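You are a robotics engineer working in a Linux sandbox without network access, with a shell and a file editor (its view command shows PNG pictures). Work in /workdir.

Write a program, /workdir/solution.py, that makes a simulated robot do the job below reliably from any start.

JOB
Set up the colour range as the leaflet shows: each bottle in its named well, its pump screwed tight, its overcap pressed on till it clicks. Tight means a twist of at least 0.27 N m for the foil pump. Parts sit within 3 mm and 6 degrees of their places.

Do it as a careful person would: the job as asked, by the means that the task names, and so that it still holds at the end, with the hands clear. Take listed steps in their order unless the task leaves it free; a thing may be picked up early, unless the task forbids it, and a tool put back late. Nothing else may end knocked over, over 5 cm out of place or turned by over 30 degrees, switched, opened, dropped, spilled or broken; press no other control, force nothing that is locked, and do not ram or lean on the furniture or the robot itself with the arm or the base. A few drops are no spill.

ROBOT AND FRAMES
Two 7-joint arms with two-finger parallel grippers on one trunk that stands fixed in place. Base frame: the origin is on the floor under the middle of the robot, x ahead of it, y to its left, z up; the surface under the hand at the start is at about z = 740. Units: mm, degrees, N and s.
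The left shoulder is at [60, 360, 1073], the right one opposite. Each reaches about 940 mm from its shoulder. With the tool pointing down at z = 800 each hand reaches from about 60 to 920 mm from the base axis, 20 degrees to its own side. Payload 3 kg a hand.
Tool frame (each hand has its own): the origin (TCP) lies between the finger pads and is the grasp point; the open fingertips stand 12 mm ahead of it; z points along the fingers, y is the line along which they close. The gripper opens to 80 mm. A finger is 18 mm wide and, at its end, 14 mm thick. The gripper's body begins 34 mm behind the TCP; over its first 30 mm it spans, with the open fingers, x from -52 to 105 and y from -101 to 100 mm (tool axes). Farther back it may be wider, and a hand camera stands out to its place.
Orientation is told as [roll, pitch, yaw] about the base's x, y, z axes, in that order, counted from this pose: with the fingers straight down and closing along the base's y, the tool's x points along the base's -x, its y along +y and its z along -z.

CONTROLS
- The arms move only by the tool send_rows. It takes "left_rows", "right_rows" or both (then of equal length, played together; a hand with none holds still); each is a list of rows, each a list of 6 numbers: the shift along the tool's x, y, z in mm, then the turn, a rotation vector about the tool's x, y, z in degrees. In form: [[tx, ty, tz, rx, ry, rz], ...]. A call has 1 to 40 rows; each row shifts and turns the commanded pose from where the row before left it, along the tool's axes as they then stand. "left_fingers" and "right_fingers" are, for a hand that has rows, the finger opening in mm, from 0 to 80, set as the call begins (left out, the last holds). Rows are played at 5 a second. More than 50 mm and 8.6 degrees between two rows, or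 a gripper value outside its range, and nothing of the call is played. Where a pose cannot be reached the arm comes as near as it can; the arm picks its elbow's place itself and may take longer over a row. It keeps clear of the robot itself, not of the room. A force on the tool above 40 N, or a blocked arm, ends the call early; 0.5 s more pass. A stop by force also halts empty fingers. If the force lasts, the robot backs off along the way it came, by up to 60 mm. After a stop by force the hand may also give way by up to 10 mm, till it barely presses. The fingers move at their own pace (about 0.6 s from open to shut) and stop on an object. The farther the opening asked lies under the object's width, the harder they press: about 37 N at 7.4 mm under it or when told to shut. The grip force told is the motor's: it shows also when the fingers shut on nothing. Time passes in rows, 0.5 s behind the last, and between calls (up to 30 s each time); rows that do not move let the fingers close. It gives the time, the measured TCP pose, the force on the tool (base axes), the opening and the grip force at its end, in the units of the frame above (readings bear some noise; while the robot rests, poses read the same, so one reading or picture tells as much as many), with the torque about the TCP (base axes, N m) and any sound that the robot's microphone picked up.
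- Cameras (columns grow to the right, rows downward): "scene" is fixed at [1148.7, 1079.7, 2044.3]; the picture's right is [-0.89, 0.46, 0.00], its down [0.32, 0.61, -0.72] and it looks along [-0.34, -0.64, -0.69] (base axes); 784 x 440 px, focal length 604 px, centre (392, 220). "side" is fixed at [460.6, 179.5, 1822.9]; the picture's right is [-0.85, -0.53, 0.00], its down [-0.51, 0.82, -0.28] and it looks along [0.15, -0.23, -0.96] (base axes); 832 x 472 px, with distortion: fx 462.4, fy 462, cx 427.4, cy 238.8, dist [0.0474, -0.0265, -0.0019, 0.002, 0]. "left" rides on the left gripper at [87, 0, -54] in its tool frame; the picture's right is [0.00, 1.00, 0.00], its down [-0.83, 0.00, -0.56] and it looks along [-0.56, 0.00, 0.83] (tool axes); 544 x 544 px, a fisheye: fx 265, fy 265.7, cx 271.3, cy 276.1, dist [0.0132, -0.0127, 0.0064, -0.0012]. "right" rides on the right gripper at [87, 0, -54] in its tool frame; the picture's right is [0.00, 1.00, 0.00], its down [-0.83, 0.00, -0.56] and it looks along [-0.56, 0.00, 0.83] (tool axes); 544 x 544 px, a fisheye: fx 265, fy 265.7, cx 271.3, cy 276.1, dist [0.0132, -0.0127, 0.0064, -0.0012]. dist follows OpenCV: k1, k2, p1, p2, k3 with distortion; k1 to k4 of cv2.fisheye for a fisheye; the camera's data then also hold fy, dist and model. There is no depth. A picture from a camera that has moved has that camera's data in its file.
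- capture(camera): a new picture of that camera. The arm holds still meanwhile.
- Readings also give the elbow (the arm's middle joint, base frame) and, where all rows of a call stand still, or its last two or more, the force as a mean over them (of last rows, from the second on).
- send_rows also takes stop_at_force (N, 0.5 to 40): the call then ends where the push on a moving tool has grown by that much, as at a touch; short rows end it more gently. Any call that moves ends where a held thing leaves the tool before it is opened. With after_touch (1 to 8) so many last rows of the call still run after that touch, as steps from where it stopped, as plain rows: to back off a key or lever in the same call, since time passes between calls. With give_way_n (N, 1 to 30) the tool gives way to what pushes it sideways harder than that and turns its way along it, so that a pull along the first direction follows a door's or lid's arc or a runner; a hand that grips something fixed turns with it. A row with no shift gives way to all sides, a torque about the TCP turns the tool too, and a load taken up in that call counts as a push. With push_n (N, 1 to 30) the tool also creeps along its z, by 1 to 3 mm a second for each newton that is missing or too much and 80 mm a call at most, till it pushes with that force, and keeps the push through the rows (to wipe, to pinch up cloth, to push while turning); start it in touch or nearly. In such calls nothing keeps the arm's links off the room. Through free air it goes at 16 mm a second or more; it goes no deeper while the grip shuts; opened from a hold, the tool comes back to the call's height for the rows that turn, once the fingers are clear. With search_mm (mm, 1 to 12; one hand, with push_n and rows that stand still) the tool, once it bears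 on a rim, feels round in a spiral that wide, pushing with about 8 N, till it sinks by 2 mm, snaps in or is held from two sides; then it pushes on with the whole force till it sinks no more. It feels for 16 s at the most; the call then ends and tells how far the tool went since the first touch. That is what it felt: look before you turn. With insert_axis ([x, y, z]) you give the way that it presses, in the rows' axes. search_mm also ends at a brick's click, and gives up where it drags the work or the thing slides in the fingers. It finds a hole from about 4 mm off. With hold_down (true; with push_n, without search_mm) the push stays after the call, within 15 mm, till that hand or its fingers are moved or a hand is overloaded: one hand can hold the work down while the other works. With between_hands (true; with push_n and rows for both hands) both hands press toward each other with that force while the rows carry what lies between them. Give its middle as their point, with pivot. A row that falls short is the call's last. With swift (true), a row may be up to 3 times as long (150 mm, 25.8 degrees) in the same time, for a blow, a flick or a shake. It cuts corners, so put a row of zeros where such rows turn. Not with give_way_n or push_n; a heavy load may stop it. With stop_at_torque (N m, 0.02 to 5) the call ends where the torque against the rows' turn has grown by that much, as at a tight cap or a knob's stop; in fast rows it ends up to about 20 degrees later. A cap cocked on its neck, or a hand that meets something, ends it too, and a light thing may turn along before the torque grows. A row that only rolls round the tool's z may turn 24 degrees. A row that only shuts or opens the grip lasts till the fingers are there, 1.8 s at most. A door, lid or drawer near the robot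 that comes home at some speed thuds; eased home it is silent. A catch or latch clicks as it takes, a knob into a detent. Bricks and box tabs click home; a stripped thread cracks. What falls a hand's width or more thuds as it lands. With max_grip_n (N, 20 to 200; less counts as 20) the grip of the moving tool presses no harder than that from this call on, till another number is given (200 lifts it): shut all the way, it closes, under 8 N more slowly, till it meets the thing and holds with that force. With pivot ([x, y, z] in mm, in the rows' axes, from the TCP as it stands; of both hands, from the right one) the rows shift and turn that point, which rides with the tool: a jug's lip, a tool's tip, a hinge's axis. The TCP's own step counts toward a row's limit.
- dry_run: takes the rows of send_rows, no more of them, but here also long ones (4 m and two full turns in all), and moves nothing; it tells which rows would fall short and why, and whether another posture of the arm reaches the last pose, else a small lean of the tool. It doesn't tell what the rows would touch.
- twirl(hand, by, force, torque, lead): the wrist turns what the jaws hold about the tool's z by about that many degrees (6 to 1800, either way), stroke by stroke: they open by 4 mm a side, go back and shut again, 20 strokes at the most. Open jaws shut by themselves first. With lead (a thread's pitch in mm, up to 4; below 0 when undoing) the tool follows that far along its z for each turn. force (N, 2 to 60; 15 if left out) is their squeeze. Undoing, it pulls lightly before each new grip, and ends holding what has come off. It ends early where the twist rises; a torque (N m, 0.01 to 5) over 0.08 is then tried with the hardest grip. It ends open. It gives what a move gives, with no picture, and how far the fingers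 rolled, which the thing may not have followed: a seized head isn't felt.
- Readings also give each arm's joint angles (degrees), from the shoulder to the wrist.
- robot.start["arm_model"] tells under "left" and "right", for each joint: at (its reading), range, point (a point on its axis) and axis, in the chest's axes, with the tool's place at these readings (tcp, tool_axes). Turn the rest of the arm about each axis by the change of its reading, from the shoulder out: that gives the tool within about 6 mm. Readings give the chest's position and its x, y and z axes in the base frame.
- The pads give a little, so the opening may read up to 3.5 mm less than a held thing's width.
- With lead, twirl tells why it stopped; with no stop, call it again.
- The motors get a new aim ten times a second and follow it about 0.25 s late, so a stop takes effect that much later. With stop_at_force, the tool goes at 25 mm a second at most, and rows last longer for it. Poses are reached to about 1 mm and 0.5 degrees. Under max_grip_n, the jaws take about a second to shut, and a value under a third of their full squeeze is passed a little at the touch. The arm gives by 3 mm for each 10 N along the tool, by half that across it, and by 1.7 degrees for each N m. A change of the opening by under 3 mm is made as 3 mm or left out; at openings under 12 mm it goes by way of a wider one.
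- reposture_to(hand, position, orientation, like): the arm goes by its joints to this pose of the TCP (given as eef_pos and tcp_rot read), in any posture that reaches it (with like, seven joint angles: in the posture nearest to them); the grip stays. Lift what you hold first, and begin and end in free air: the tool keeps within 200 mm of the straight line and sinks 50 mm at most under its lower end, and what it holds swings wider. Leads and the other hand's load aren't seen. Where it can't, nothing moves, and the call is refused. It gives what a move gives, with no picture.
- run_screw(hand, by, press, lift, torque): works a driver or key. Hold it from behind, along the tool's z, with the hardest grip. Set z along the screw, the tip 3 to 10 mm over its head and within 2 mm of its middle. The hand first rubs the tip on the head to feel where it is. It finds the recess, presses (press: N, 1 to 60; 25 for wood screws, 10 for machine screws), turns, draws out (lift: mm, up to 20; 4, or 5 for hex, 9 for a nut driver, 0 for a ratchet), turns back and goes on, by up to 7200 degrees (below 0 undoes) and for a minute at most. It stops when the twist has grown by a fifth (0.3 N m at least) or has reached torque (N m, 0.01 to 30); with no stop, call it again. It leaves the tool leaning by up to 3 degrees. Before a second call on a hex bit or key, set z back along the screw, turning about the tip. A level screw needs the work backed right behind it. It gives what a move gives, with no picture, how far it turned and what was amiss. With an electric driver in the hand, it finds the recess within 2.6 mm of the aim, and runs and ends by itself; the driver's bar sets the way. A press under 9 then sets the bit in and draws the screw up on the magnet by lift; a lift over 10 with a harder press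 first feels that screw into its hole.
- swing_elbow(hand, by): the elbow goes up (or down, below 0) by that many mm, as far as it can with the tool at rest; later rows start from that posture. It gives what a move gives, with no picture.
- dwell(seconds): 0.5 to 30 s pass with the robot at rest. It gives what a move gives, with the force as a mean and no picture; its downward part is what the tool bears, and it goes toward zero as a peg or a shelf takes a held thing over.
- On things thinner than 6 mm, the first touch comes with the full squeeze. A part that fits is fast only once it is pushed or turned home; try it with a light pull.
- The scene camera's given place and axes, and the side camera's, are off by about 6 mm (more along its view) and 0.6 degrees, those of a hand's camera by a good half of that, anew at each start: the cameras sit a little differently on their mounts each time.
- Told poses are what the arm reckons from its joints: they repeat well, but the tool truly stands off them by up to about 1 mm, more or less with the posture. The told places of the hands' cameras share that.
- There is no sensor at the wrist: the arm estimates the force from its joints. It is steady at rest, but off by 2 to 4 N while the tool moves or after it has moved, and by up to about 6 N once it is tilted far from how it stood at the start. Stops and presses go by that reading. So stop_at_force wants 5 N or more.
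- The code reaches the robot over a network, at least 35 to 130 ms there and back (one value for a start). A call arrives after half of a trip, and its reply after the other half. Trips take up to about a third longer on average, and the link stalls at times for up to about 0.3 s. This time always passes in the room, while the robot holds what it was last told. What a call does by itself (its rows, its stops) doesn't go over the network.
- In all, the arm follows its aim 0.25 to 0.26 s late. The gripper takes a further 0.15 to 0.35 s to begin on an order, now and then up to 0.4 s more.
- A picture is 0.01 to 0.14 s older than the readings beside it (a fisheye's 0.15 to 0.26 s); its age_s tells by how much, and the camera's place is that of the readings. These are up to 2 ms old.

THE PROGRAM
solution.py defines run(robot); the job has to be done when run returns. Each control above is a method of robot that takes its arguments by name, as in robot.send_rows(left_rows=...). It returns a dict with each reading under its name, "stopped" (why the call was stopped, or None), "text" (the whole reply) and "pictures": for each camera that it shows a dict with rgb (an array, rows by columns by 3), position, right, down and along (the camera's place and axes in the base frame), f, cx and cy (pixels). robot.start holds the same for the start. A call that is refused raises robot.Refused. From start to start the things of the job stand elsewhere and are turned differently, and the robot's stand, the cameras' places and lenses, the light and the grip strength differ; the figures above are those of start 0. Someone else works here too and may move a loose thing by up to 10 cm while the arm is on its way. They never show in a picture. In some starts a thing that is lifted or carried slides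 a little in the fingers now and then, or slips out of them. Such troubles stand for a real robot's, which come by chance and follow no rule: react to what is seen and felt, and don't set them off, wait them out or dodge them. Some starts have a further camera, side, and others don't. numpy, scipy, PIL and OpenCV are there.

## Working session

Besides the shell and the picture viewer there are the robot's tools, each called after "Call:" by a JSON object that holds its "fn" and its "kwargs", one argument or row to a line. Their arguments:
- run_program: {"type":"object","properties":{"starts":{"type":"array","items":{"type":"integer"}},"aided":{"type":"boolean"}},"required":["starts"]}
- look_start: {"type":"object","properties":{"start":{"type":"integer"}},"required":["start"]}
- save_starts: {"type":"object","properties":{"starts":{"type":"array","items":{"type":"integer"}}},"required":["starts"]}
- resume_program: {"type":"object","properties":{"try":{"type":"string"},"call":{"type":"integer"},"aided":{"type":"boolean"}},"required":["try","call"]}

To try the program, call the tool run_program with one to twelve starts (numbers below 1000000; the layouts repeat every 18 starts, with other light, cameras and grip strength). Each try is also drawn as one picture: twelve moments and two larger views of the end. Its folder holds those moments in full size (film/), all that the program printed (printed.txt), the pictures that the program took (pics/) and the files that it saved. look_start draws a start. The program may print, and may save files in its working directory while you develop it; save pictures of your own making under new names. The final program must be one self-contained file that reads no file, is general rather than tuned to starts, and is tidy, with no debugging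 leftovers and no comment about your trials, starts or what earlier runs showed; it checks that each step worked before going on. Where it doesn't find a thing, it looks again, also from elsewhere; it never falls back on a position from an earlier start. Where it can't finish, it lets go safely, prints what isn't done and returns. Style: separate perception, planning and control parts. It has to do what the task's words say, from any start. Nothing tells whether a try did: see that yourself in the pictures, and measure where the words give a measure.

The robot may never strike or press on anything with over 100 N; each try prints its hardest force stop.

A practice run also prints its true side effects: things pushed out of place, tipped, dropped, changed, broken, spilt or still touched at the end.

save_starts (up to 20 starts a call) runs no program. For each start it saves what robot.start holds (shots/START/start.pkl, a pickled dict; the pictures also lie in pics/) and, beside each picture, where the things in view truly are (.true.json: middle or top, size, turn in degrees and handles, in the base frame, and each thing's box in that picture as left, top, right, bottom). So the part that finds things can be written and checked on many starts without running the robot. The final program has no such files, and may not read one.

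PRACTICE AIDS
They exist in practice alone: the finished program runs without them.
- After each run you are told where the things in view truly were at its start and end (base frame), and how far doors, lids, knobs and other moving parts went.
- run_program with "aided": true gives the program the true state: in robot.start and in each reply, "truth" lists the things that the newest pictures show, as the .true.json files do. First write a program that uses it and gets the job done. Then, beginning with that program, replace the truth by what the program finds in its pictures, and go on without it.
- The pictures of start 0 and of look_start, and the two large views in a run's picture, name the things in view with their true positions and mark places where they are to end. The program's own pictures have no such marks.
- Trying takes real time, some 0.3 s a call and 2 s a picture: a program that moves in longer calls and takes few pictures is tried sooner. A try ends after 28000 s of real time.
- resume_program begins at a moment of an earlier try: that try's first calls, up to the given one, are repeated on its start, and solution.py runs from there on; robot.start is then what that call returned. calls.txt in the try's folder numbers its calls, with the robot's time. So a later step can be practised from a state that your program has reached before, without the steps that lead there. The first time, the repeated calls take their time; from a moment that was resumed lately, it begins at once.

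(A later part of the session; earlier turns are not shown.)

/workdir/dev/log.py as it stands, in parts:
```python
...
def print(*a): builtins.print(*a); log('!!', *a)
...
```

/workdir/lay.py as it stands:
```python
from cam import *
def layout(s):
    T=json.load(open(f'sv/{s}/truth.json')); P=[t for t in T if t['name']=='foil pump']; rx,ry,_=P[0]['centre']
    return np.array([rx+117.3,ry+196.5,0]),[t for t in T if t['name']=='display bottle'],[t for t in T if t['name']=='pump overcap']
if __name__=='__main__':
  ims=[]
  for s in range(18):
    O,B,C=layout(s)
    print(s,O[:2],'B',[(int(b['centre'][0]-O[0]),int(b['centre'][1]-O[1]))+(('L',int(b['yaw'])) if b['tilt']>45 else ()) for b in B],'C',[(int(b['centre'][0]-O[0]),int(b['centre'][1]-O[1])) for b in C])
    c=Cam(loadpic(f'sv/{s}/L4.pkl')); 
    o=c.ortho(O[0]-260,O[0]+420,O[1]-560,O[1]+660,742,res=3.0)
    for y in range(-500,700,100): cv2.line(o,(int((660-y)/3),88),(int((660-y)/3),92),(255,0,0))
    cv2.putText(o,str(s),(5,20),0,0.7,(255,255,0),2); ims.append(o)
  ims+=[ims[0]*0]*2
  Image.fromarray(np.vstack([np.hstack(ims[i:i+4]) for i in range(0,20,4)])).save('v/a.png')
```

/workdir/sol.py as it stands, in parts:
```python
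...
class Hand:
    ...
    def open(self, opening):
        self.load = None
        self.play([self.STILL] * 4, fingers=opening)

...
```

```bash
cd /workdir; python - <<'EOF'
import ast, builtins, sol
src = open('sol.py').read(); tree = ast.parse(src)
defs = {n.name for n in ast.walk(tree) if isinstance(n, (ast.FunctionDef, ast.ClassDef))}
stored = {n.id for n in ast.walk(tree) if isinstance(n, ast.Name) and isinstance(n.ctx, ast.Store)} | {a.arg for n in ast.walk(tree) if isinstance(n, ast.arguments) for a in n.args + n.kwonlyargs + [x for x in (n.vararg, n.kwarg) if x]} | {n.name for n in ast.walk(tree) if isinstance(n, ast.ExceptHandler)}
used = {n.id for n in ast.walk(tree) if isinstance(n, ast.Name) and isinstance(n.ctx, ast.Load)}
print('undefined', used - stored - defs - set(dir(sol)) - set(dir(builtins)))
attrs = {n.attr for n in ast.walk(tree) if isinstance(n, ast.Attribute)}
print('unused', sorted(x for x in defs | {k for k in dir(sol) if k.isupper()} | {x for x in stored if x.isupper()} if x not in used | attrs and not x.startswith('__')))
own = {n.attr for n in ast.walk(tree) if isinstance(n, ast.Attribute) and isinstance(n.ctx, ast.Store)}
print('unknown attrs', sorted(n.attr for n in ast.walk(tree) if isinstance(n, ast.Attribute) and isinstance(n.value, (ast.Name, ast.Attribute)) and getattr(n.value, 'id', getattr(n.value, 'attr', '')) in ('self', 'hand', 'eyes', 'skills', 'arms', 'world', 'planner', 'well', 'fit', 'handling') and n.attr not in defs | own | stored))
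EOF
sed -n '/def next_pumps/,/def oriented_caps/p' src/e4_job.py; python lay.py | cut -c1-150 | head -40
```

```text
undefined set()
unused ['SHARP', 'run']
unknown attrs []
    def next_pumps(self):
        """A pump that lies about, before those that hang nearest to the plinth."""
        return sorted(self.loose(PUMP), key=lambda pump: (not pump.lying, pump.distance(self.world.station.p)))[:2]

    def fit_pump(self, well):
        if not well.has(PUMP):
            hand = self.fetch(self.next_pumps, well, PUMP)
            self.skills.insert(hand, well)
            self.skills.let_stand(hand, well)
        self.skills.screw(well)

    def oriented_caps(self):
0 [754.3 -29.5] B [(-121, -62), (72, 260), (-140, 93), (-126, 224), (-28, 318)] C [(-207, 210), (-83, 107), (-12, 374), (-138, 2), (33, 192)]
1 [ 754.3 -129.5] B [(-169, 72), (102, 332), (-3, 220), (82, 56), (-75, 513, 'L', -179)] C [(-111, 167), (-6, 336), (-189, 289), (-152, 472), (70, 236
2 [754.3 -29.5] B [(56, 238), (73, 425), (-194, 96), (-41, 329), (-194, 429)] C [(-119, 163), (29, 298), (70, 154), (-134, 264), (-207, 273)]
3 [ 604.3 -129.5] B [(-89, -107), (-201, 372), (-205, 246), (-156, 170), (39, 428)] C [(-5, 196), (-133, 48), (-86, -3), (-104, 240), (-179, 46)]
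4 [654.3 -29.5] B [(-129, 32), (-90, 502, 'L', 0), (-162, 121), (-88, 147), (-197, 223)] C [(-181, 312), (0, 390), (-92, 83), (-48, 218), (-89, 398)]
5 [704.3 -29.5] B [(-165, -47), (7, 255), (-111, 56), (170, 327, 'L', 86), (5, 345)] C [(-113, 394), (-198, 273), (-62, 275), (-196, 174), (-13, 431)]
6 [704.3 -79.5] B [(103, 299), (-193, 386), (-16, 323), (-135, 320), (85, 156)] C [(-82, 351), (-190, 250), (-46, 261), (-116, 76), (-88, -14)]
7 [604.3 -29.5] B [(-126, 160), (94, 375), (-100, 305), (-123, 97), (-57, 426)] C [(-179, 116), (86, 164), (40, 226), (-157, 38), (-130, -87)]
8 [604.3  20.5] B [(-144, 167), (84, 317), (64, 213), (-153, 436), (-104, 73)] C [(-171, 243), (-15, 329), (-120, -23), (76, 158), (69, -5)]
9 [ 654.3 -129.5] B [(-176, 420), (-100, 55), (-166, 319), (12, 368), (-96, 290)] C [(61, 181), (-165, 77), (-10, 288), (-136, -73), (-122, 218)]
10 [654.3 -79.5] B [(-105, 164), (0, 372), (43, 262), (67, 125), (40, 503, 'L', -10)] C [(40, 212), (-190, 204), (-149, 35), (-151, 248), (-88, -91)]
11 [604.3 -29.5] B [(72, 168), (-116, -24), (-145, 501, 'L', 180), (86, 389), (14, 398)] C [(-48, 297), (-173, 340), (-9, 270), (-192, 202), (-196, -6
12 [654.3 -29.5] B [(-170, 258), (93, 392), (-142, 107), (-179, 424), (-103, 438)] C [(-203, 161), (26, 342), (31, 385), (-152, -51), (-128, 184)]
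13 [ 604.3 -129.5] B [(17, 371), (-71, 387), (73, 86), (80, 329), (-65, 328)] C [(-130, 417), (84, 280), (-184, 177), (-22, 230), (-121, 129)]
14 [604.3 -29.5] B [(-88, 127), (-129, 422), (-174, 20), (-32, 245), (171, 289, 'L', 98)] C [(-179, 435), (-192, 338), (-170, 115), (79, 348), (66, 61
15 [704.3 -29.5] B [(-127, 212), (101, 326), (-86, 58), (-71, 393), (-174, 102)] C [(-203, 195), (-131, 395), (-201, 293), (-188, -105), (-195, 401)]
16 [654.3 -29.5] B [(-109, -23), (-167, 274), (-138, 54), (-33, 395), (169, 382, 'L', -90)] C [(26, 192), (195, 262), (53, 386), (-133, 109), (-195, 4
17 [ 554.3 -129.5] B [(-89, 212), (100, 314), (32, 331), (78, 126), (-23, 257)] C [(58, 412), (-120, 51), (49, 238), (-191, 347), (-102, -24)]
```

```bash
cd /workdir && wc -l src/*.py dev/log.py && cat src/a_model.py src/d_control.py
```

```text
   329 src/a_model.py
   187 src/b1_view.py
   142 src/b2_parts.py
   145 src/b2b_contour.py
    24 src/b3_leaflet.py
    60 src/b4_looks.py
   250 src/c1_plan.py
   155 src/c2_grips.py
   211 src/d_control.py
    55 src/e1_crew.py
   172 src/e2_eyes.py
   195 src/e3_skills.py
   160 src/e4_job.py
   105 dev/log.py
  2190 total
"""Sets up the colour range: bottles into their wells, pumps screwed tight, overcaps clicked on.

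The file has five parts: the model of the things, perception, planning, control and the job.
Lengths are in mm, angles in degrees unless a name says otherwise, forces in N.
"""
import copy
import itertools
import math
from collections import Counter
from dataclasses import dataclass, field, replace
from typing import NamedTuple

import cv2
import numpy as np
from scipy import ndimage
from scipy.optimize import least_squares, linear_sum_assignment
from scipy.spatial.transform import Rotation, Slerp

# ======================================================================================
# Model: geometry, and the shapes of the things and of the hand
# ======================================================================================

UP = np.array([0.0, 0.0, 1.0])
SIDES = ("left", "right")


class Trouble(Exception):
    """A step went wrong in a way that a fresh look and another try may mend."""


class Gone(Trouble):
    """A part is not where it should be."""

    def __init__(self, part):
        super().__init__(f"the {part} is not where it was")
        self.part = part


class Stuck(Exception):
    """There is no way to go on with this step."""


def unit(v):
    v = np.asarray(v, float)
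    return v / (np.linalg.norm(v, axis=-1, keepdims=True) + 1e-12)


def dot(a, b):
    return (a * b).sum(-1)


def heading(angle):
    """Level unit vector(s) at that angle from the x axis."""
    a = np.radians(angle)
    return np.stack([np.cos(a), np.sin(a), np.zeros_like(a)], -1)


def bearing(v):
    return np.degrees(np.arctan2(v[..., 1], v[..., 0]))


def angle_between(a, b):
    return np.degrees(np.arccos(np.clip(dot(unit(a), unit(b)), -1, 1)))


def turn(axis, angle):
    """Rotation matrix (or matrices) about an axis."""
    return Rotation.from_rotvec(np.radians(angle)[..., None] * unit(axis)).as_matrix()


def frame(z, x):
    """Axes with that z, and with x as near to the given one as can be."""
    z = unit(z)
    x = unit(x - z * dot(x, z)[..., None])
    z = np.broadcast_to(z, x.shape)
    return np.stack([x, np.cross(z, x), z], -1)


def across(axis):
    """Some unit vector at a right angle to the axis: the most upward one, if it lies."""
    axis = np.asarray(axis, float)
    other = np.where(np.abs(axis[..., 2:]) < 0.9, UP, [1.0, 0.0, 0.0])
    return unit(other - axis * dot(other, axis)[..., None])


def grid(*axes):
    """All combinations of the given values, one to a row."""
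    return np.stack(np.meshgrid(*axes, indexing="ij"), -1).reshape(-1, len(axes)).astype(float)


class Pose(NamedTuple):
    """A place and axes; both may have a leading dimension, for many poses at once."""
    p: np.ndarray
    R: np.ndarray

    def at(self, index):
        return Pose(self.p[index], self.R[index])

    def shifted(self, by):
        return Pose(self.p + by, self.R)

    def raised(self, by):
        return self.shifted(np.asarray(by, float)[..., None] * UP)

    def outer(self, points):
        """From this frame into the base frame."""
        points = np.asarray(points, float)
        origin = self.p[:, None] if self.p.ndim == 2 and points.ndim == 2 else self.p
        return points @ np.swapaxes(self.R, -1, -2) + origin

    def inner(self, points):
        """From the base frame into this one."""
        return (points - self.p) @ self.R


class Shape(NamedTuple):
    """A turned part, as sections (from, to, radius at from, radius at to) along its axis."""
    name: str
    sections: tuple

    @property
    def bottom(self):
        return self.sections[0][0]

    @property
    def top(self):
        return self.sections[-1][1]

    @property
    def radius(self):
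        return max(max(section[2:]) for section in self.sections)


BOTTLE = Shape("bottle", ((0, 95, 18.7, 18.7), (95, 106, 18.7, 11), (106, 125, 11.2, 11.2)))
PUMP = Shape("pump", ((-102, 0, 2, 2), (0, 21, 13.5, 13.5), (21, 30, 10, 10), (30, 44, 8, 8)))
CAP = Shape("overcap", ((0, 28, 11.5, 11.5),))
SHAPES = (BOTTLE, PUMP, CAP)

# The station's frame has its origin on the plinth's top, in the middle well; y runs along the wells.
WELL_NAMES = ("black", "white", "blue", "amber", "clear")
WELLS = np.array([[0.0, 64.0 * (2 - i), 0.0] for i in range(5)])
WELL_RADIUS, WELL_FLOOR, WELL_PLAY = 19.6, -17.0, 2.5
RACK_SLOTS = np.array([[-117.3, -196.5 - 50 * i, 90.0] for i in range(5)])
PLINTH_HEIGHT = 775.0


class Box(NamedTuple):
    x0: float
    x1: float
    y0: float
    y1: float
    top: float

    @property
    def corners(self):
        return np.array([[self.x0, self.y0, self.top], [self.x1, self.y0, self.top],
                         [self.x1, self.y1, self.top], [self.x0, self.y1, self.top]])

    def holds(self, points, margin=0.0):
        x, y = points[..., 0], points[..., 1]
        return (x > self.x0 - margin) & (x < self.x1 + margin) & (y > self.y0 - margin) & (y < self.y1 + margin)


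TABLE = Box(-225, 568, -652, 650, -35)
MAT = Box(-214, 105, -440, 440, -25)
PLINTH = Box(-50, 34.7, -165.7, 165.7, 0)
RACK = Box(-141, -94, -424, -168, 90)
RACK_FOOT = Box(-149, -86, -424, -168, -20)
WALLS = (Box(-900, 900, -900, -655, 900), Box(570, 900, -900, 900, 900))
LEAFLET_WIDTH, LEAFLET_HEIGHT, LEAFLET_LEAN, LEAFLET_LEDGE = 421.0, 301.0, 30.0, 5.5

# Heights of one part's foot over that of the part that bears it.
PUMP_SEATED, PUMP_TIGHT = 113.5, 109.0
CAP_RESTING, CAP_CLICKED = 21.0, 20.0

# The hand, in the tool's frame.
CAMERA_AT = np.array([87.0, 0.0, -54.0])
CAMERA_DIP = 56.0
FINGER_AHEAD, FINGER_HALF = 11.5, 9.0
HAND_BLOCKS = (((-19, 19), (-102, 102), (-48, -34)), ((-31, 31), (-102, 102), (-115, -48)),
               ((-53, -28), (-20, 20), (-85, -44)), ((75, 110), (-14, 14), (-85, -50)),
               ((28, 80), (-14, 14), (-105, -80)), ((-50, 88), (-62, 62), (-150, -115)),
               ((-44, 44), (-44, 44), (-180, -150)))


def finger_blocks(opening):
    """Each finger as a slim tip and two thicker stretches behind it."""
    half = opening / 2
    steps = ((FINGER_HALF, 15, (-2, FINGER_AHEAD)), (10, 20, (-12, -2)), (10.5, 26, (-34, -12)))
    return tuple(((-x, x), tuple(sorted((side * half, side * (half + thick)))), z)
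                 for side in (1, -1) for x, thick, z in steps)


@dataclass(eq=False)
class Part:
    """A bottle, pump or overcap: where its foot is, and which way its axis points from there."""
    shape: Shape
    foot: np.ndarray
    axis: np.ndarray = field(default_factory=UP.copy)
    colour: str = ""
    tints: np.ndarray = None    # of a bottle: how unlike each colour it looks
    oriented: bool = False      # of an overcap: whether its foot is known to be the open end

    def __str__(self):
        return f"{self.colour} {self.shape.name}".strip()

    def point(self, along):
        return self.foot + np.asarray(along, float)[..., None] * self.axis

    @property
    def middle(self):
        return self.point(self.shape.top / 2)

    @property
    def lying(self):
        return abs(self.axis[2]) < 0.7

    def rings(self, along, radius, count=12):
        """Points on circles round the axis: one circle for each place along it."""
        axes = frame(self.axis, across(self.axis))
        circle = heading(np.arange(count) * 360 / count) @ axes.T
        return self.point(along)[:, None] + np.asarray(radius, float)[:, None, None] * circle

    def hulls(self):
        """The corners of each section."""
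        return [self.rings([a, b], [ra, rb]).reshape(-1, 3) for a, b, ra, rb in self.shape.sections]

    def distance(self, points):
        """How far the points are from the part's axis, as seen from above."""
        start, span = self.point(self.shape.bottom)[:2], (self.shape.top - self.shape.bottom) * self.axis[:2]
        share = np.clip((points[..., :2] - start) @ span / (span @ span + 1e-9), 0, 1)
        return np.linalg.norm(points[..., :2] - start - share[..., None] * span, axis=-1)

    def overlaps(self, other):
        core = self.point(np.linspace(5, self.shape.top - 5, 6))
        return other.distance(core).min() < 0.7 * (self.shape.radius + other.shape.radius)

    def seen_from(self, pose):
        return replace(self, foot=pose.inner(self.foot), axis=self.axis @ pose.R)

    def carried_by(self, pose):
        return replace(self, foot=pose.outer(self.foot), axis=pose.R @ self.axis)

    def move_to(self, other):
        self.foot, self.axis = other.foot, other.axis

    def turn_round(self):
        self.foot, self.axis = self.point(self.shape.top), -self.axis


@dataclass(eq=False)
class Well:
    """One well of the plinth, and how far its work has come."""
    name: str
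    floor: np.ndarray
    parts: list = field(default_factory=list)
    tight: bool = False
    clicked: bool = False

    def has(self, shape):
        return any(part.shape is shape for part in self.parts)

    @property
    def due(self):
        """The shape that is to be worked on next, or None."""
        return BOTTLE if not self.parts else PUMP if not self.tight else CAP if not self.clicked else None

    def seat(self, shape):
        """Where the next part, of that shape, comes to rest."""
        if shape is BOTTLE:
            return Part(BOTTLE, self.floor)
        return Part(shape, self.parts[-1].point(PUMP_SEATED if shape is PUMP else CAP_RESTING))

    def finished(self):
        """The three parts as they are to end."""
        heights = (0, PUMP_TIGHT, PUMP_TIGHT + CAP_CLICKED)
        return [Part(shape, self.floor + height * UP) for shape, height in zip(SHAPES, heights)]


class World:
    """What is known of the table: the station, the leaflet, the loose parts and the wells."""

    def __init__(self, station):
        self.station = station
        self.leaflet = None
        self.loose, self.carried = [], []
        self.wells = [Well(name, station.outer(at + WELL_FLOOR * UP)) for name, at in zip(WELL_NAMES, WELLS)]

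    @property
    def parts(self):
        return self.loose + [part for well in self.wells for part in well.parts]

    def all_loose(self, shape):
        return [part for part in self.loose if part.shape is shape]

    def missing(self, shape):
        return len(self.wells) - sum(part.shape is shape for part in self.parts + self.carried)

    def free_slots(self):
        """The holes of the rack in which no pump is known to hang."""
        return [slot for slot in self.station.outer(RACK_SLOTS)
                if all(np.linalg.norm(pump.foot - slot) > 20 for pump in self.all_loose(PUMP))]

    def ground(self, points):
        """The height of the table, mat or plinth under each point."""
        local = self.station.inner(points)
        top = np.where(PLINTH.holds(local), PLINTH.top, np.where(MAT.holds(local), MAT.top, TABLE.top))
        return self.station.p[2] + top

    def under_leaflet(self, points):
        stand = Box(0, 200, -LEAFLET_WIDTH / 2, LEAFLET_WIDTH / 2, 0)
        return np.zeros(len(points), bool) if self.leaflet is None else stand.holds(self.leaflet.inner(points))

    def leaflet_hulls(self):
        """The leaflet on its stand, as steps; till it is found, all the room that it may take."""
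        if self.leaflet is None:
            return [self.station.outer(Box(110 + 0.55 * up, 570, -450, 380, TABLE.top + up + 27).corners)
                    for up in range(0, 270, 27)]
        slope = math.tan(math.radians(LEAFLET_LEAN))
        top = LEAFLET_HEIGHT * math.cos(math.radians(LEAFLET_LEAN)) + 2
        half = LEAFLET_WIDTH / 2 + 3
        return [self.leaflet.outer(Box(slope * up - 4, 200, -half, half, up + top / 20).corners)
                for up in np.arange(20) * top / 20]

    def fixed_hulls(self):
        boxes = [PLINTH, RACK, RACK_FOOT, *WALLS]
        if self.missing(BOTTLE):
            boxes.append(TABLE._replace(top=MAT.top + BOTTLE.top))
        return [self.station.outer(box.corners) for box in boxes] + self.leaflet_hulls()


# ======================================================================================
# Control: moving one hand, and feeling with it
# ======================================================================================

class Link:
    """The robot, its latest readings, and the snaps that it has heard."""

    def __init__(self, robot):
        self.robot = robot
        self.readings = robot.start
        self.snaps = 0

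    def call(self, control, **arguments):
        try:
            self.readings = getattr(self.robot, control)(**arguments)
        except self.robot.Refused as refusal:
            raise Trouble(f"{control} was refused: {refusal}") from refusal
        sounds = [line for line in self.readings["text"].splitlines() if line.startswith("heard")]
        self.snaps += any("snap" in line or "click" in line for line in sounds)
        return self.readings


def rows_through(places, turns):
    """One row for each step from pose to pose."""
    back = turns[:-1].inv()
    return np.c_[back.apply(np.diff(places, axis=0)), (back * turns[1:]).as_rotvec(degrees=True)].tolist()


def rows_along(path, step, sweep=7.5):
    """Rows that follow a path evenly, each at most so many mm and degrees long."""
    turns = Rotation.from_matrix(path.R)
    lengths = np.maximum(np.linalg.norm(np.diff(path.p, axis=0), axis=1) / step,
                         np.degrees((turns[:-1].inv() * turns[1:]).magnitude()) / sweep)
    marks = np.r_[0, np.cumsum(lengths + 1e-6)]
    even = np.linspace(0, marks[-1], math.ceil(marks[-1]) + 1)
    places = np.stack([np.interp(even, marks, column) for column in path.p.T], 1)
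    return rows_through(places, Slerp(marks, turns)(even))


def line(start, end):
    return Pose(np.array([start.p, end.p]), np.array([start.R, end.R]))


class Hand:
    """One arm with its gripper. It keeps count of its aim, the pose that the rows build on."""
    DOWNWARD = np.diag([-1.0, 1.0, -1.0])
    STILL = [0.0] * 6
    FAST, BRISK, CAREFUL, GENTLE = 32.0, 22.0, 12.0, 4.0    # mm a row
    TOUCH = 7.0
    STIFFNESS = 1.9     # N for each mm that the aim lies within something

    def __init__(self, link, side):
        self.link, self.side = link, side
        self.load = None    # what it holds, in the tool's frame
        self.aim = self.pose
        self.pressing = False

    def _reading(self, name):
        return self.link.readings[f"{self.side}_{name}"]

    @property
    def pose(self):
        R = Rotation.from_euler("xyz", self._reading("tcp_rot"), degrees=True).as_matrix() @ self.DOWNWARD
        return Pose(np.array(self._reading("eef_pos"), float), R)

    @property
    def joints(self):
        return np.radians(self._reading("joint angles"))

    @property
    def width(self):
        return self._reading("width")

    @property
    def push(self):
        """How hard the tool pushes downward."""
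        return self._reading("ft_force")[2]

    @property
    def squeezing(self):
        return self._reading("grip_force") > 6 and self.width > 8

    def play(self, rows, fingers=None, **options):
        """Plays rows and tells why they were stopped, if they were."""
        if fingers is not None:
            options[f"{self.side}_fingers"] = float(fingers)
        for first in range(0, len(rows), 40):
            some = rows[first:first + 40]
            stopped = self.link.call("send_rows", **{f"{self.side}_rows": some}, **options)["stopped"]
            self._move_aim(some, stopped)
            self.check_hold()
            if stopped:
                return stopped
        return None

    def _move_aim(self, rows, stopped):
        """The aim follows the rows. A stop sets it to the tool's pose, and in free air it drifts toward that."""
        (p, R), pose = self.aim, self.pose
        for row in rows:
            p, R = p + R @ row[:3], R @ Rotation.from_rotvec(row[3:], degrees=True).as_matrix()
        share = 1.0 if stopped else 0.0 if self.pressing else 0.3 if np.linalg.norm(pose.p - p) < 6 else 1.0
        self.aim = Pose(p + share * (pose.p - p), Slerp([0, 1], Rotation.from_matrix([R, pose.R]))(share).as_matrix())

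    def check_hold(self):
        if self.load is not None and not self.squeezing:
            raise Trouble(f"the {self.load} slipped out of the {self.side} hand")

    def rest(self, seconds=0.5):
        self.link.call("dwell", seconds=seconds)
        self.check_hold()

    def picture(self):
        """A picture of the hand's camera, taken at rest."""
        self.rest()
        return self.link.robot.capture(camera=self.side)["pictures"][self.side]

    def follow(self, path, step, fingers=None):
        """Goes along a path through free air."""
        stopped = self.play(rows_along(path, step), fingers)
        if stopped or np.linalg.norm(self.pose.p - path.p[-1]) > 8:
            raise Trouble(f"the {self.side} arm did not get through: {stopped}")

    def move(self, pose, step=CAREFUL, fingers=None):
        self.follow(line(self.aim, pose), step, fingers)

    def can_follow(self, path, last):
        keep = np.unique(np.linspace(0, len(path.p) - 1, 30).round().astype(int))
        rows = rows_through(np.vstack([self.aim.p, path.p[keep], last.p]),
                            Rotation.from_matrix([self.aim.R, *path.R[keep], last.R]))
        return "fall short" not in self.link.robot.dry_run(**{f"{self.side}_rows": rows})["text"]

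    def travel(self, path, fingers=None):
        """Straight up to the path's start, and along it."""
        if path.p[0, 2] - self.aim.p[2] > 1:
            self.move(path.at(0), self.BRISK)
        onward = Pose(np.vstack([self.aim.p, path.p[1:]]), np.vstack([self.aim.R[None], path.R[1:]]))
        self.follow(onward, self.FAST, fingers)

    def reposture(self, pose, q):
        angles = Rotation.from_matrix(pose.R @ self.DOWNWARD).as_euler("xyz", degrees=True)
        self.link.call("reposture_to", hand=self.side, position=pose.p.tolist(), orientation=angles.tolist(),
                       like=np.degrees(q).tolist())
        self.aim = self.pose
        self.check_hold()

    def shift(self, by, step=GENTLE, wait=0, **options):
        """Shifts the aim by a vector of the base frame, whatever the tool meets."""
        return self.play(rows_along(line(self.aim, self.aim.shifted(by)), step) + [self.STILL] * wait, **options)

    def sink(self, point):
        """Goes down to a point, or till it touches; tells how far above the point it stays."""
        self.pressing = True
        for _ in range(5):
            before = self.pose.p[2]
            stopped = self.shift(point - self.aim.p, 5.0, wait=1, stop_at_force=self.TOUCH)
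            short = self.pose.p[2] - point[2]
            if not stopped or short < 4.5 or before - self.pose.p[2] < 1:
                break
        self.ease()
        return short

    def ease(self):
        """Stops pressing."""
        lean = self.pose.p[2] - self.aim.p[2]
        if self.pressing and lean > 1.5:
            self.shift(lean * UP, 6.0)
        self.pressing = False

    def shut(self, *limits):
        """Closes the fingers, with each of the limits to their squeeze in turn."""
        for limit in limits:
            self.play([self.STILL] * 4, fingers=0, max_grip_n=limit)

    def open(self, opening):
        self.load = None
        self.play([self.STILL] * 4, fingers=opening)

    def bear_down(self, spot, push, lowest):
        """Presses downward till the force reads that much, and keeps the tool over the spot meanwhile."""
        self.pressing = True
        for _ in range(7):
            lack, aside = push - self.push, (spot - self.pose.p) * [1, 1, 0]
            if -3 < lack < 1.5 and np.linalg.norm(aside) < 1.8:
                return
            if self.pose.p[2] < lowest or self.pose.p[2] - self.aim.p[2] > 32:
                raise Trouble(f"the {self.side} hand finds nothing firm to press on")
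            self.shift(0.8 * aside - np.clip(lack / self.STIFFNESS, -4, 9) * UP, wait=1)

    def roll(self, angle, step, lead=0.0, **options):
        """Rolls the tool clockwise round its own axis, and advances it by the lead for each turn."""
        count = math.ceil(abs(angle) / step)
        return self.play([[0, 0, lead * angle / count / 360, 0, 0, angle / count]] * count, **options)

    def rub(self, pivot, swing, radius):
        """Presses lightly and spirals outward, swinging to and fro round the pivot so that friction drags nothing along.

        Tells how far the tool sank meanwhile.
        """
        height, (low, high) = self.pose.p[2], swing
        self.pressing = True
        self.shift((height - 3.2 - self.aim.p[2]) * UP)
        upright = angle_between(self.aim.R[:, 2], -UP) < 2
        travelled = np.arange(41) * (18.0 if upright else 8.0) + high - 2 * low
        R = turn(-self.aim.R[:, 2] if upright else UP, low + np.abs(travelled % (2 * (high - low)) - (high - low)))
        out = radius * np.sqrt(np.linspace(0, 1, 41))
        places = pivot + R @ (self.aim.p - pivot) + out[:, None] * heading(out / radius * 950)
        self.play(rows_through(places, Rotation.from_matrix(R @ self.aim.R)))
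        self.ease()
        return height - self.pose.p[2]
```

```bash
cd /workdir && cat src/e1_crew.py src/e2_eyes.py
```

```text
# ======================================================================================
# The job: getting about, looking, handling, and the order of the work
# ======================================================================================

class Arms:
    """Both arms: one works while the other keeps out of its way."""

    def __init__(self, robot):
        self.link = Link(robot)
        self.hands = {side: Hand(self.link, side) for side in SIDES}
        self.planner = Planner(robot.start)
        self.world = None
        self.active = None

    def relief(self, without=()):
        return Relief(self.world, [part for part in self.world.parts if part not in without])

    def use(self, side):
        if self.active != side:
            self.park(SIDES[1 - SIDES.index(side)])
            self.active = side
        return self.hands[side]

    def park(self, side):
        stop = self.planner.parking(side)
        if np.linalg.norm(self.hands[side].pose.p - stop.pose.p) > 10 and not self._travel(stop):
            self.rise(self.hands[side], 90)
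            self.hands[side].reposture(stop.pose, stop.q)

    def rise(self, hand, more=0.0):
        """Straight up, clear of everything."""
        lack = more - self.relief().gap(hand.pose.outer(hand_points(hand.width, hand.load)), TRAVEL)
        if lack > 1:
            hand.shift(lack * UP, Hand.BRISK)

    def _travel(self, stop, opening=None):
        hand = self.hands[stop.side]
        body = hand_points(max(hand.width, opening or 0), hand.load)
        for path in self.planner.routes(hand.aim, hand.joints, stop, self.relief(), body):
            if hand.can_follow(path, stop.pose):
                hand.travel(path, opening)
                return True
        return False

    def go_above(self, stop, opening=None):
        """Brings a hand over a stop, at a height that is clear of everything; if need be, by way of its parking place."""
        hand = self.use(stop.side)
        if not self._travel(stop, opening):
            self.park(stop.side)
            hand.reposture(*self.planner.parking(stop.side)[1:3])
            if not self._travel(stop, opening):
                raise Trouble(f"no route for the {stop.side} arm")
        return hand


class Eyes:
    """Takes views with the hands' cameras, and keeps the world up to date with them."""
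    # Viewpoints: a target in the station's frame, then the camera's azimuth, elevation and distance from it.
    PLINTH_VIEWS = (((0, 0, 0), 180, 62, 330), ((0, 30, 0), 110, 55, 290), ((0, 10, 0), 180, 85, 250),
                    ((0, 20, 0), 240, 58, 280), ((0, 40, 0), 160, 40, 350))
    NEAR_VIEWS = (((200, 60, 60), 170, 40, 400), ((-110, 160, -15), 180, 70, 290))
    FAR_VIEWS = (((-110, 400, -15), 180, 70, 290), ((-40, 340, -15), 100, 52, 340), ((30, 500, -15), 180, 70, 290),
                 ((130, 380, -15), 180, 68, 300), ((70, 180, -15), 180, 72, 290), ((-50, 290, -15), 250, 55, 320))
    RACK_VIEWS = (((-117, 300, 100), 180, 55, 220), ((-110, 60, -15), 180, 75, 290))
    USUAL_AREA, WHOLE_AREA = Box(-225, 330, -200, 640, 0), Box(-225, 400, -640, 640, 0)
    # The certainty from which on a part counts as found, standing and lying.
    SURE = {BOTTLE: (0.14, 0.21), PUMP: (0.14, 0.2), CAP: (0.2, 0.15)}
    STILL_THERE, SLID = 0.10, 0.09

    def __init__(self, arms):
        self.arms = arms
        self.mounts = {side: np.zeros(6) for side in SIDES}
        self.white = None
        self.tours_left = 10

    @property
    def world(self):
        return self.arms.world

    def view(self, hand):
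        view = View(hand.picture(), hand.pose, hand.width, hand.load)
        view.pose = view.mounted(self.mounts[hand.side])
        return view

    def fit(self, part, views, reach):
        """The part where the views show it, with an eye to what hides it; and its certainty."""
        standing_pump = part.shape is PUMP and not part.lying
        floor = part.foot[2] if standing_pump else self.world.ground(part.middle)
        return refit(part, views, reach, self.world.parts, floor - 1)

    def look(self, wish, sides=SIDES, subject=None):
        """A view from about the wished place, by the hand that can best take it; None if none can."""
        arms = self.arms
        relief, blinds = arms.relief(), arms.relief(without=[subject])
        stops = [arms.planner.viewpoint(hand.side, relief, blinds, wish, hand.joints, hand.load, hand.width)
                 for hand in map(arms.hands.get, sides)]
        stop = min(filter(None, stops), key=lambda stop: stop.cost + 4 * (stop.side != arms.active), default=None)
        if stop is None:
            return None
        hand = arms.go_above(stop)
        if np.linalg.norm(hand.pose.p - stop.pose.p) > 5:
            hand.move(stop.pose, Hand.CAREFUL + 3)
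        return self.view(hand)

    def looks(self, wishes, sides=SIDES, subject=None):
        return list(filter(None, (self.look(wish, sides, subject) for wish in wishes)))

    def tour(self, side, spots, swing=0.0):
        """Views by one hand; the right one takes them mirrored."""
        station, sign = self.world.station, 1 if side == "left" else -1
        return self.looks([Wish(station.outer(np.array(target) * [1, sign, 1]),
                                bearing(station.R[:, 0]) + sign * (azimuth + swing), elevation, distance)
                           for target, azimuth, elevation, distance in spots], [side])

    def find_station(self):
        """Finds the station roughly, in the first pictures or else in new ones from over the table."""
        arms = self.arms
        views = [View(picture, arms.hands[name].pose if name in SIDES else None)
                 for name, picture in arms.link.robot.start["pictures"].items()]
        station = locate_station(views)
        for hand, _ in itertools.product(arms.hands.values(), range(3)):
            if station is None:
                hand.move(Pose(hand.aim.p + 15 * UP, hand.aim.R @ turn([0, 1, 0], 12.0)))
                views.append(self.view(hand))
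                station = locate_station(views)
        if station is None:
            raise Stuck("the plinth with the wells is not to be seen")
        arms.world = World(station)

    def get_bearings(self):
        """Surveys the table; if that fails, again from other sides."""
        self.find_station()
        for swing in (0, 20, -20):
            try:
                return self.survey(swing)
            except Trouble as trouble:
                print(f"{trouble}; looking anew")
        raise Stuck("the table cannot be made out")

    def survey(self, swing):
        """Measures the station and the cameras' mounts, and finds the leaflet and the parts."""
        near = {"right": self.tour("right", self.PLINTH_VIEWS, swing)}
        wide = {"right": self.tour("right", self.RACK_VIEWS, swing)}
        near["left"] = self.tour("left", self.PLINTH_VIEWS, swing)
        wide["left"] = self.tour("left", self.NEAR_VIEWS + self.FAR_VIEWS, swing)
        station, self.mounts, misfits = calibrate(self.world.station, near)
        if np.median(misfits) > 0.8:
            raise Trouble("the plinth's edges do not fit the pictures")
        for side in SIDES:
            for view in near[side] + wide[side]:
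                view.pose = view.mounted(self.mounts[side])
        views = near["right"] + wide["right"] + near["left"] + wide["left"]
        self.arms.world = world = World(station)
        world.leaflet = locate_leaflet(station, near["right"][::2] + near["left"][::2] + wide["left"][::5])
        self.white = white_point(world, views)
        for shape in SHAPES:
            self.note(shape, views, self.USUAL_AREA)

    def note(self, shape, views, area):
        """Adds to the world as many of the missing parts of that shape as the views surely show."""
        world = self.world
        for lying in (shape is CAP, shape is not CAP):
            if not world.missing(shape):
                break
            if shape is PUMP and not lying:
                found = sorted((self.fit(Part(PUMP, slot), views, 3.0) for slot in world.free_slots()), key=lambda fit: -fit[1])
            else:
                found = find_parts(world, shape, lying, views, area, world.missing(shape))
            for part, certainty in found:
                if certainty > self.SURE[shape][lying] and world.missing(shape):
                    part.oriented = shape is not CAP or not lying
                    part.tints = tint_misfit(part, views, self.white) if shape is BOTTLE else None
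                    world.loose.append(part)
        name_bottles(world)

    def search(self, shape, near=None):
        """Looks for the missing parts of a shape: round the place where one went missing, then everywhere."""
        station = self.world.station
        if near is not None and self.world.missing(shape):
            x, y, _ = np.clip(station.inner(near), [-170, -600, 0], [120, 600, 0])
            views = self.looks(Wish(station.outer([x, y, MAT.top] + 45 * heading(azimuth)), azimuth, 68, 300)
                               for azimuth in (90.0, 160.0, 200.0, 270.0))
            self.note(shape, views, Box(x - 170, x + 170, y - 170, y + 170, 0))
        views = []
        for swing in (0, 35):
            for side in SIDES:
                if self.world.missing(shape) and self.tours_left:
                    self.tours_left -= 1
                    views += self.tour(side, self.PLINTH_VIEWS[1:4] + self.RACK_VIEWS + self.FAR_VIEWS, swing)
                    self.note(shape, views, self.WHOLE_AREA)

    def confirm(self, part, views, reach=6.0):
        """Corrects a loose part's place by the views. If it is not there, it counts as missing."""
        fitted, quality = self.fit(part, views, reach)
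        if quality < self.STILL_THERE:
            self.world.loose.remove(part)
            raise Gone(part)
        part.move_to(fitted)

    def measure(self, well, views):
        """Corrects the place of what stands in a well, and tells whether its top part is to be seen there."""
        shift, certainty = refit_stack(well, views, self.world.parts, self.world.station.p[2] - 1)
        for part in well.parts:
            part.foot = part.foot + shift
        return certainty > self.STILL_THERE or (len(well.parts) == 1 and well.name == "clear")

    def check_grip(self, hand, views):
        """Corrects where the load sits in the fingers, if the views plainly show that it slid."""
        held, gain = refit_held(hand.load, views)
        if gain > self.SLID:
            hand.load.move_to(held)

    def orient(self, cap):
        """Looks at a lying overcap from both ends, till it is plain which one is open."""
        views = []
        for swing, elevation in ((0, 70), (22, 66), (-22, 74), (8, 62)):
            views += self.looks((Wish(cap.middle, bearing(cap.axis) + end + swing, elevation, 165) for end in (0, 180)),
                                subject=cap)
            self.confirm(cap, views)
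            vote = foot_is_open(cap, views)
            if abs(vote) > 0.32 / len(views):
                break
        if vote < 0:
            cap.turn_round()
        cap.oriented = True
```

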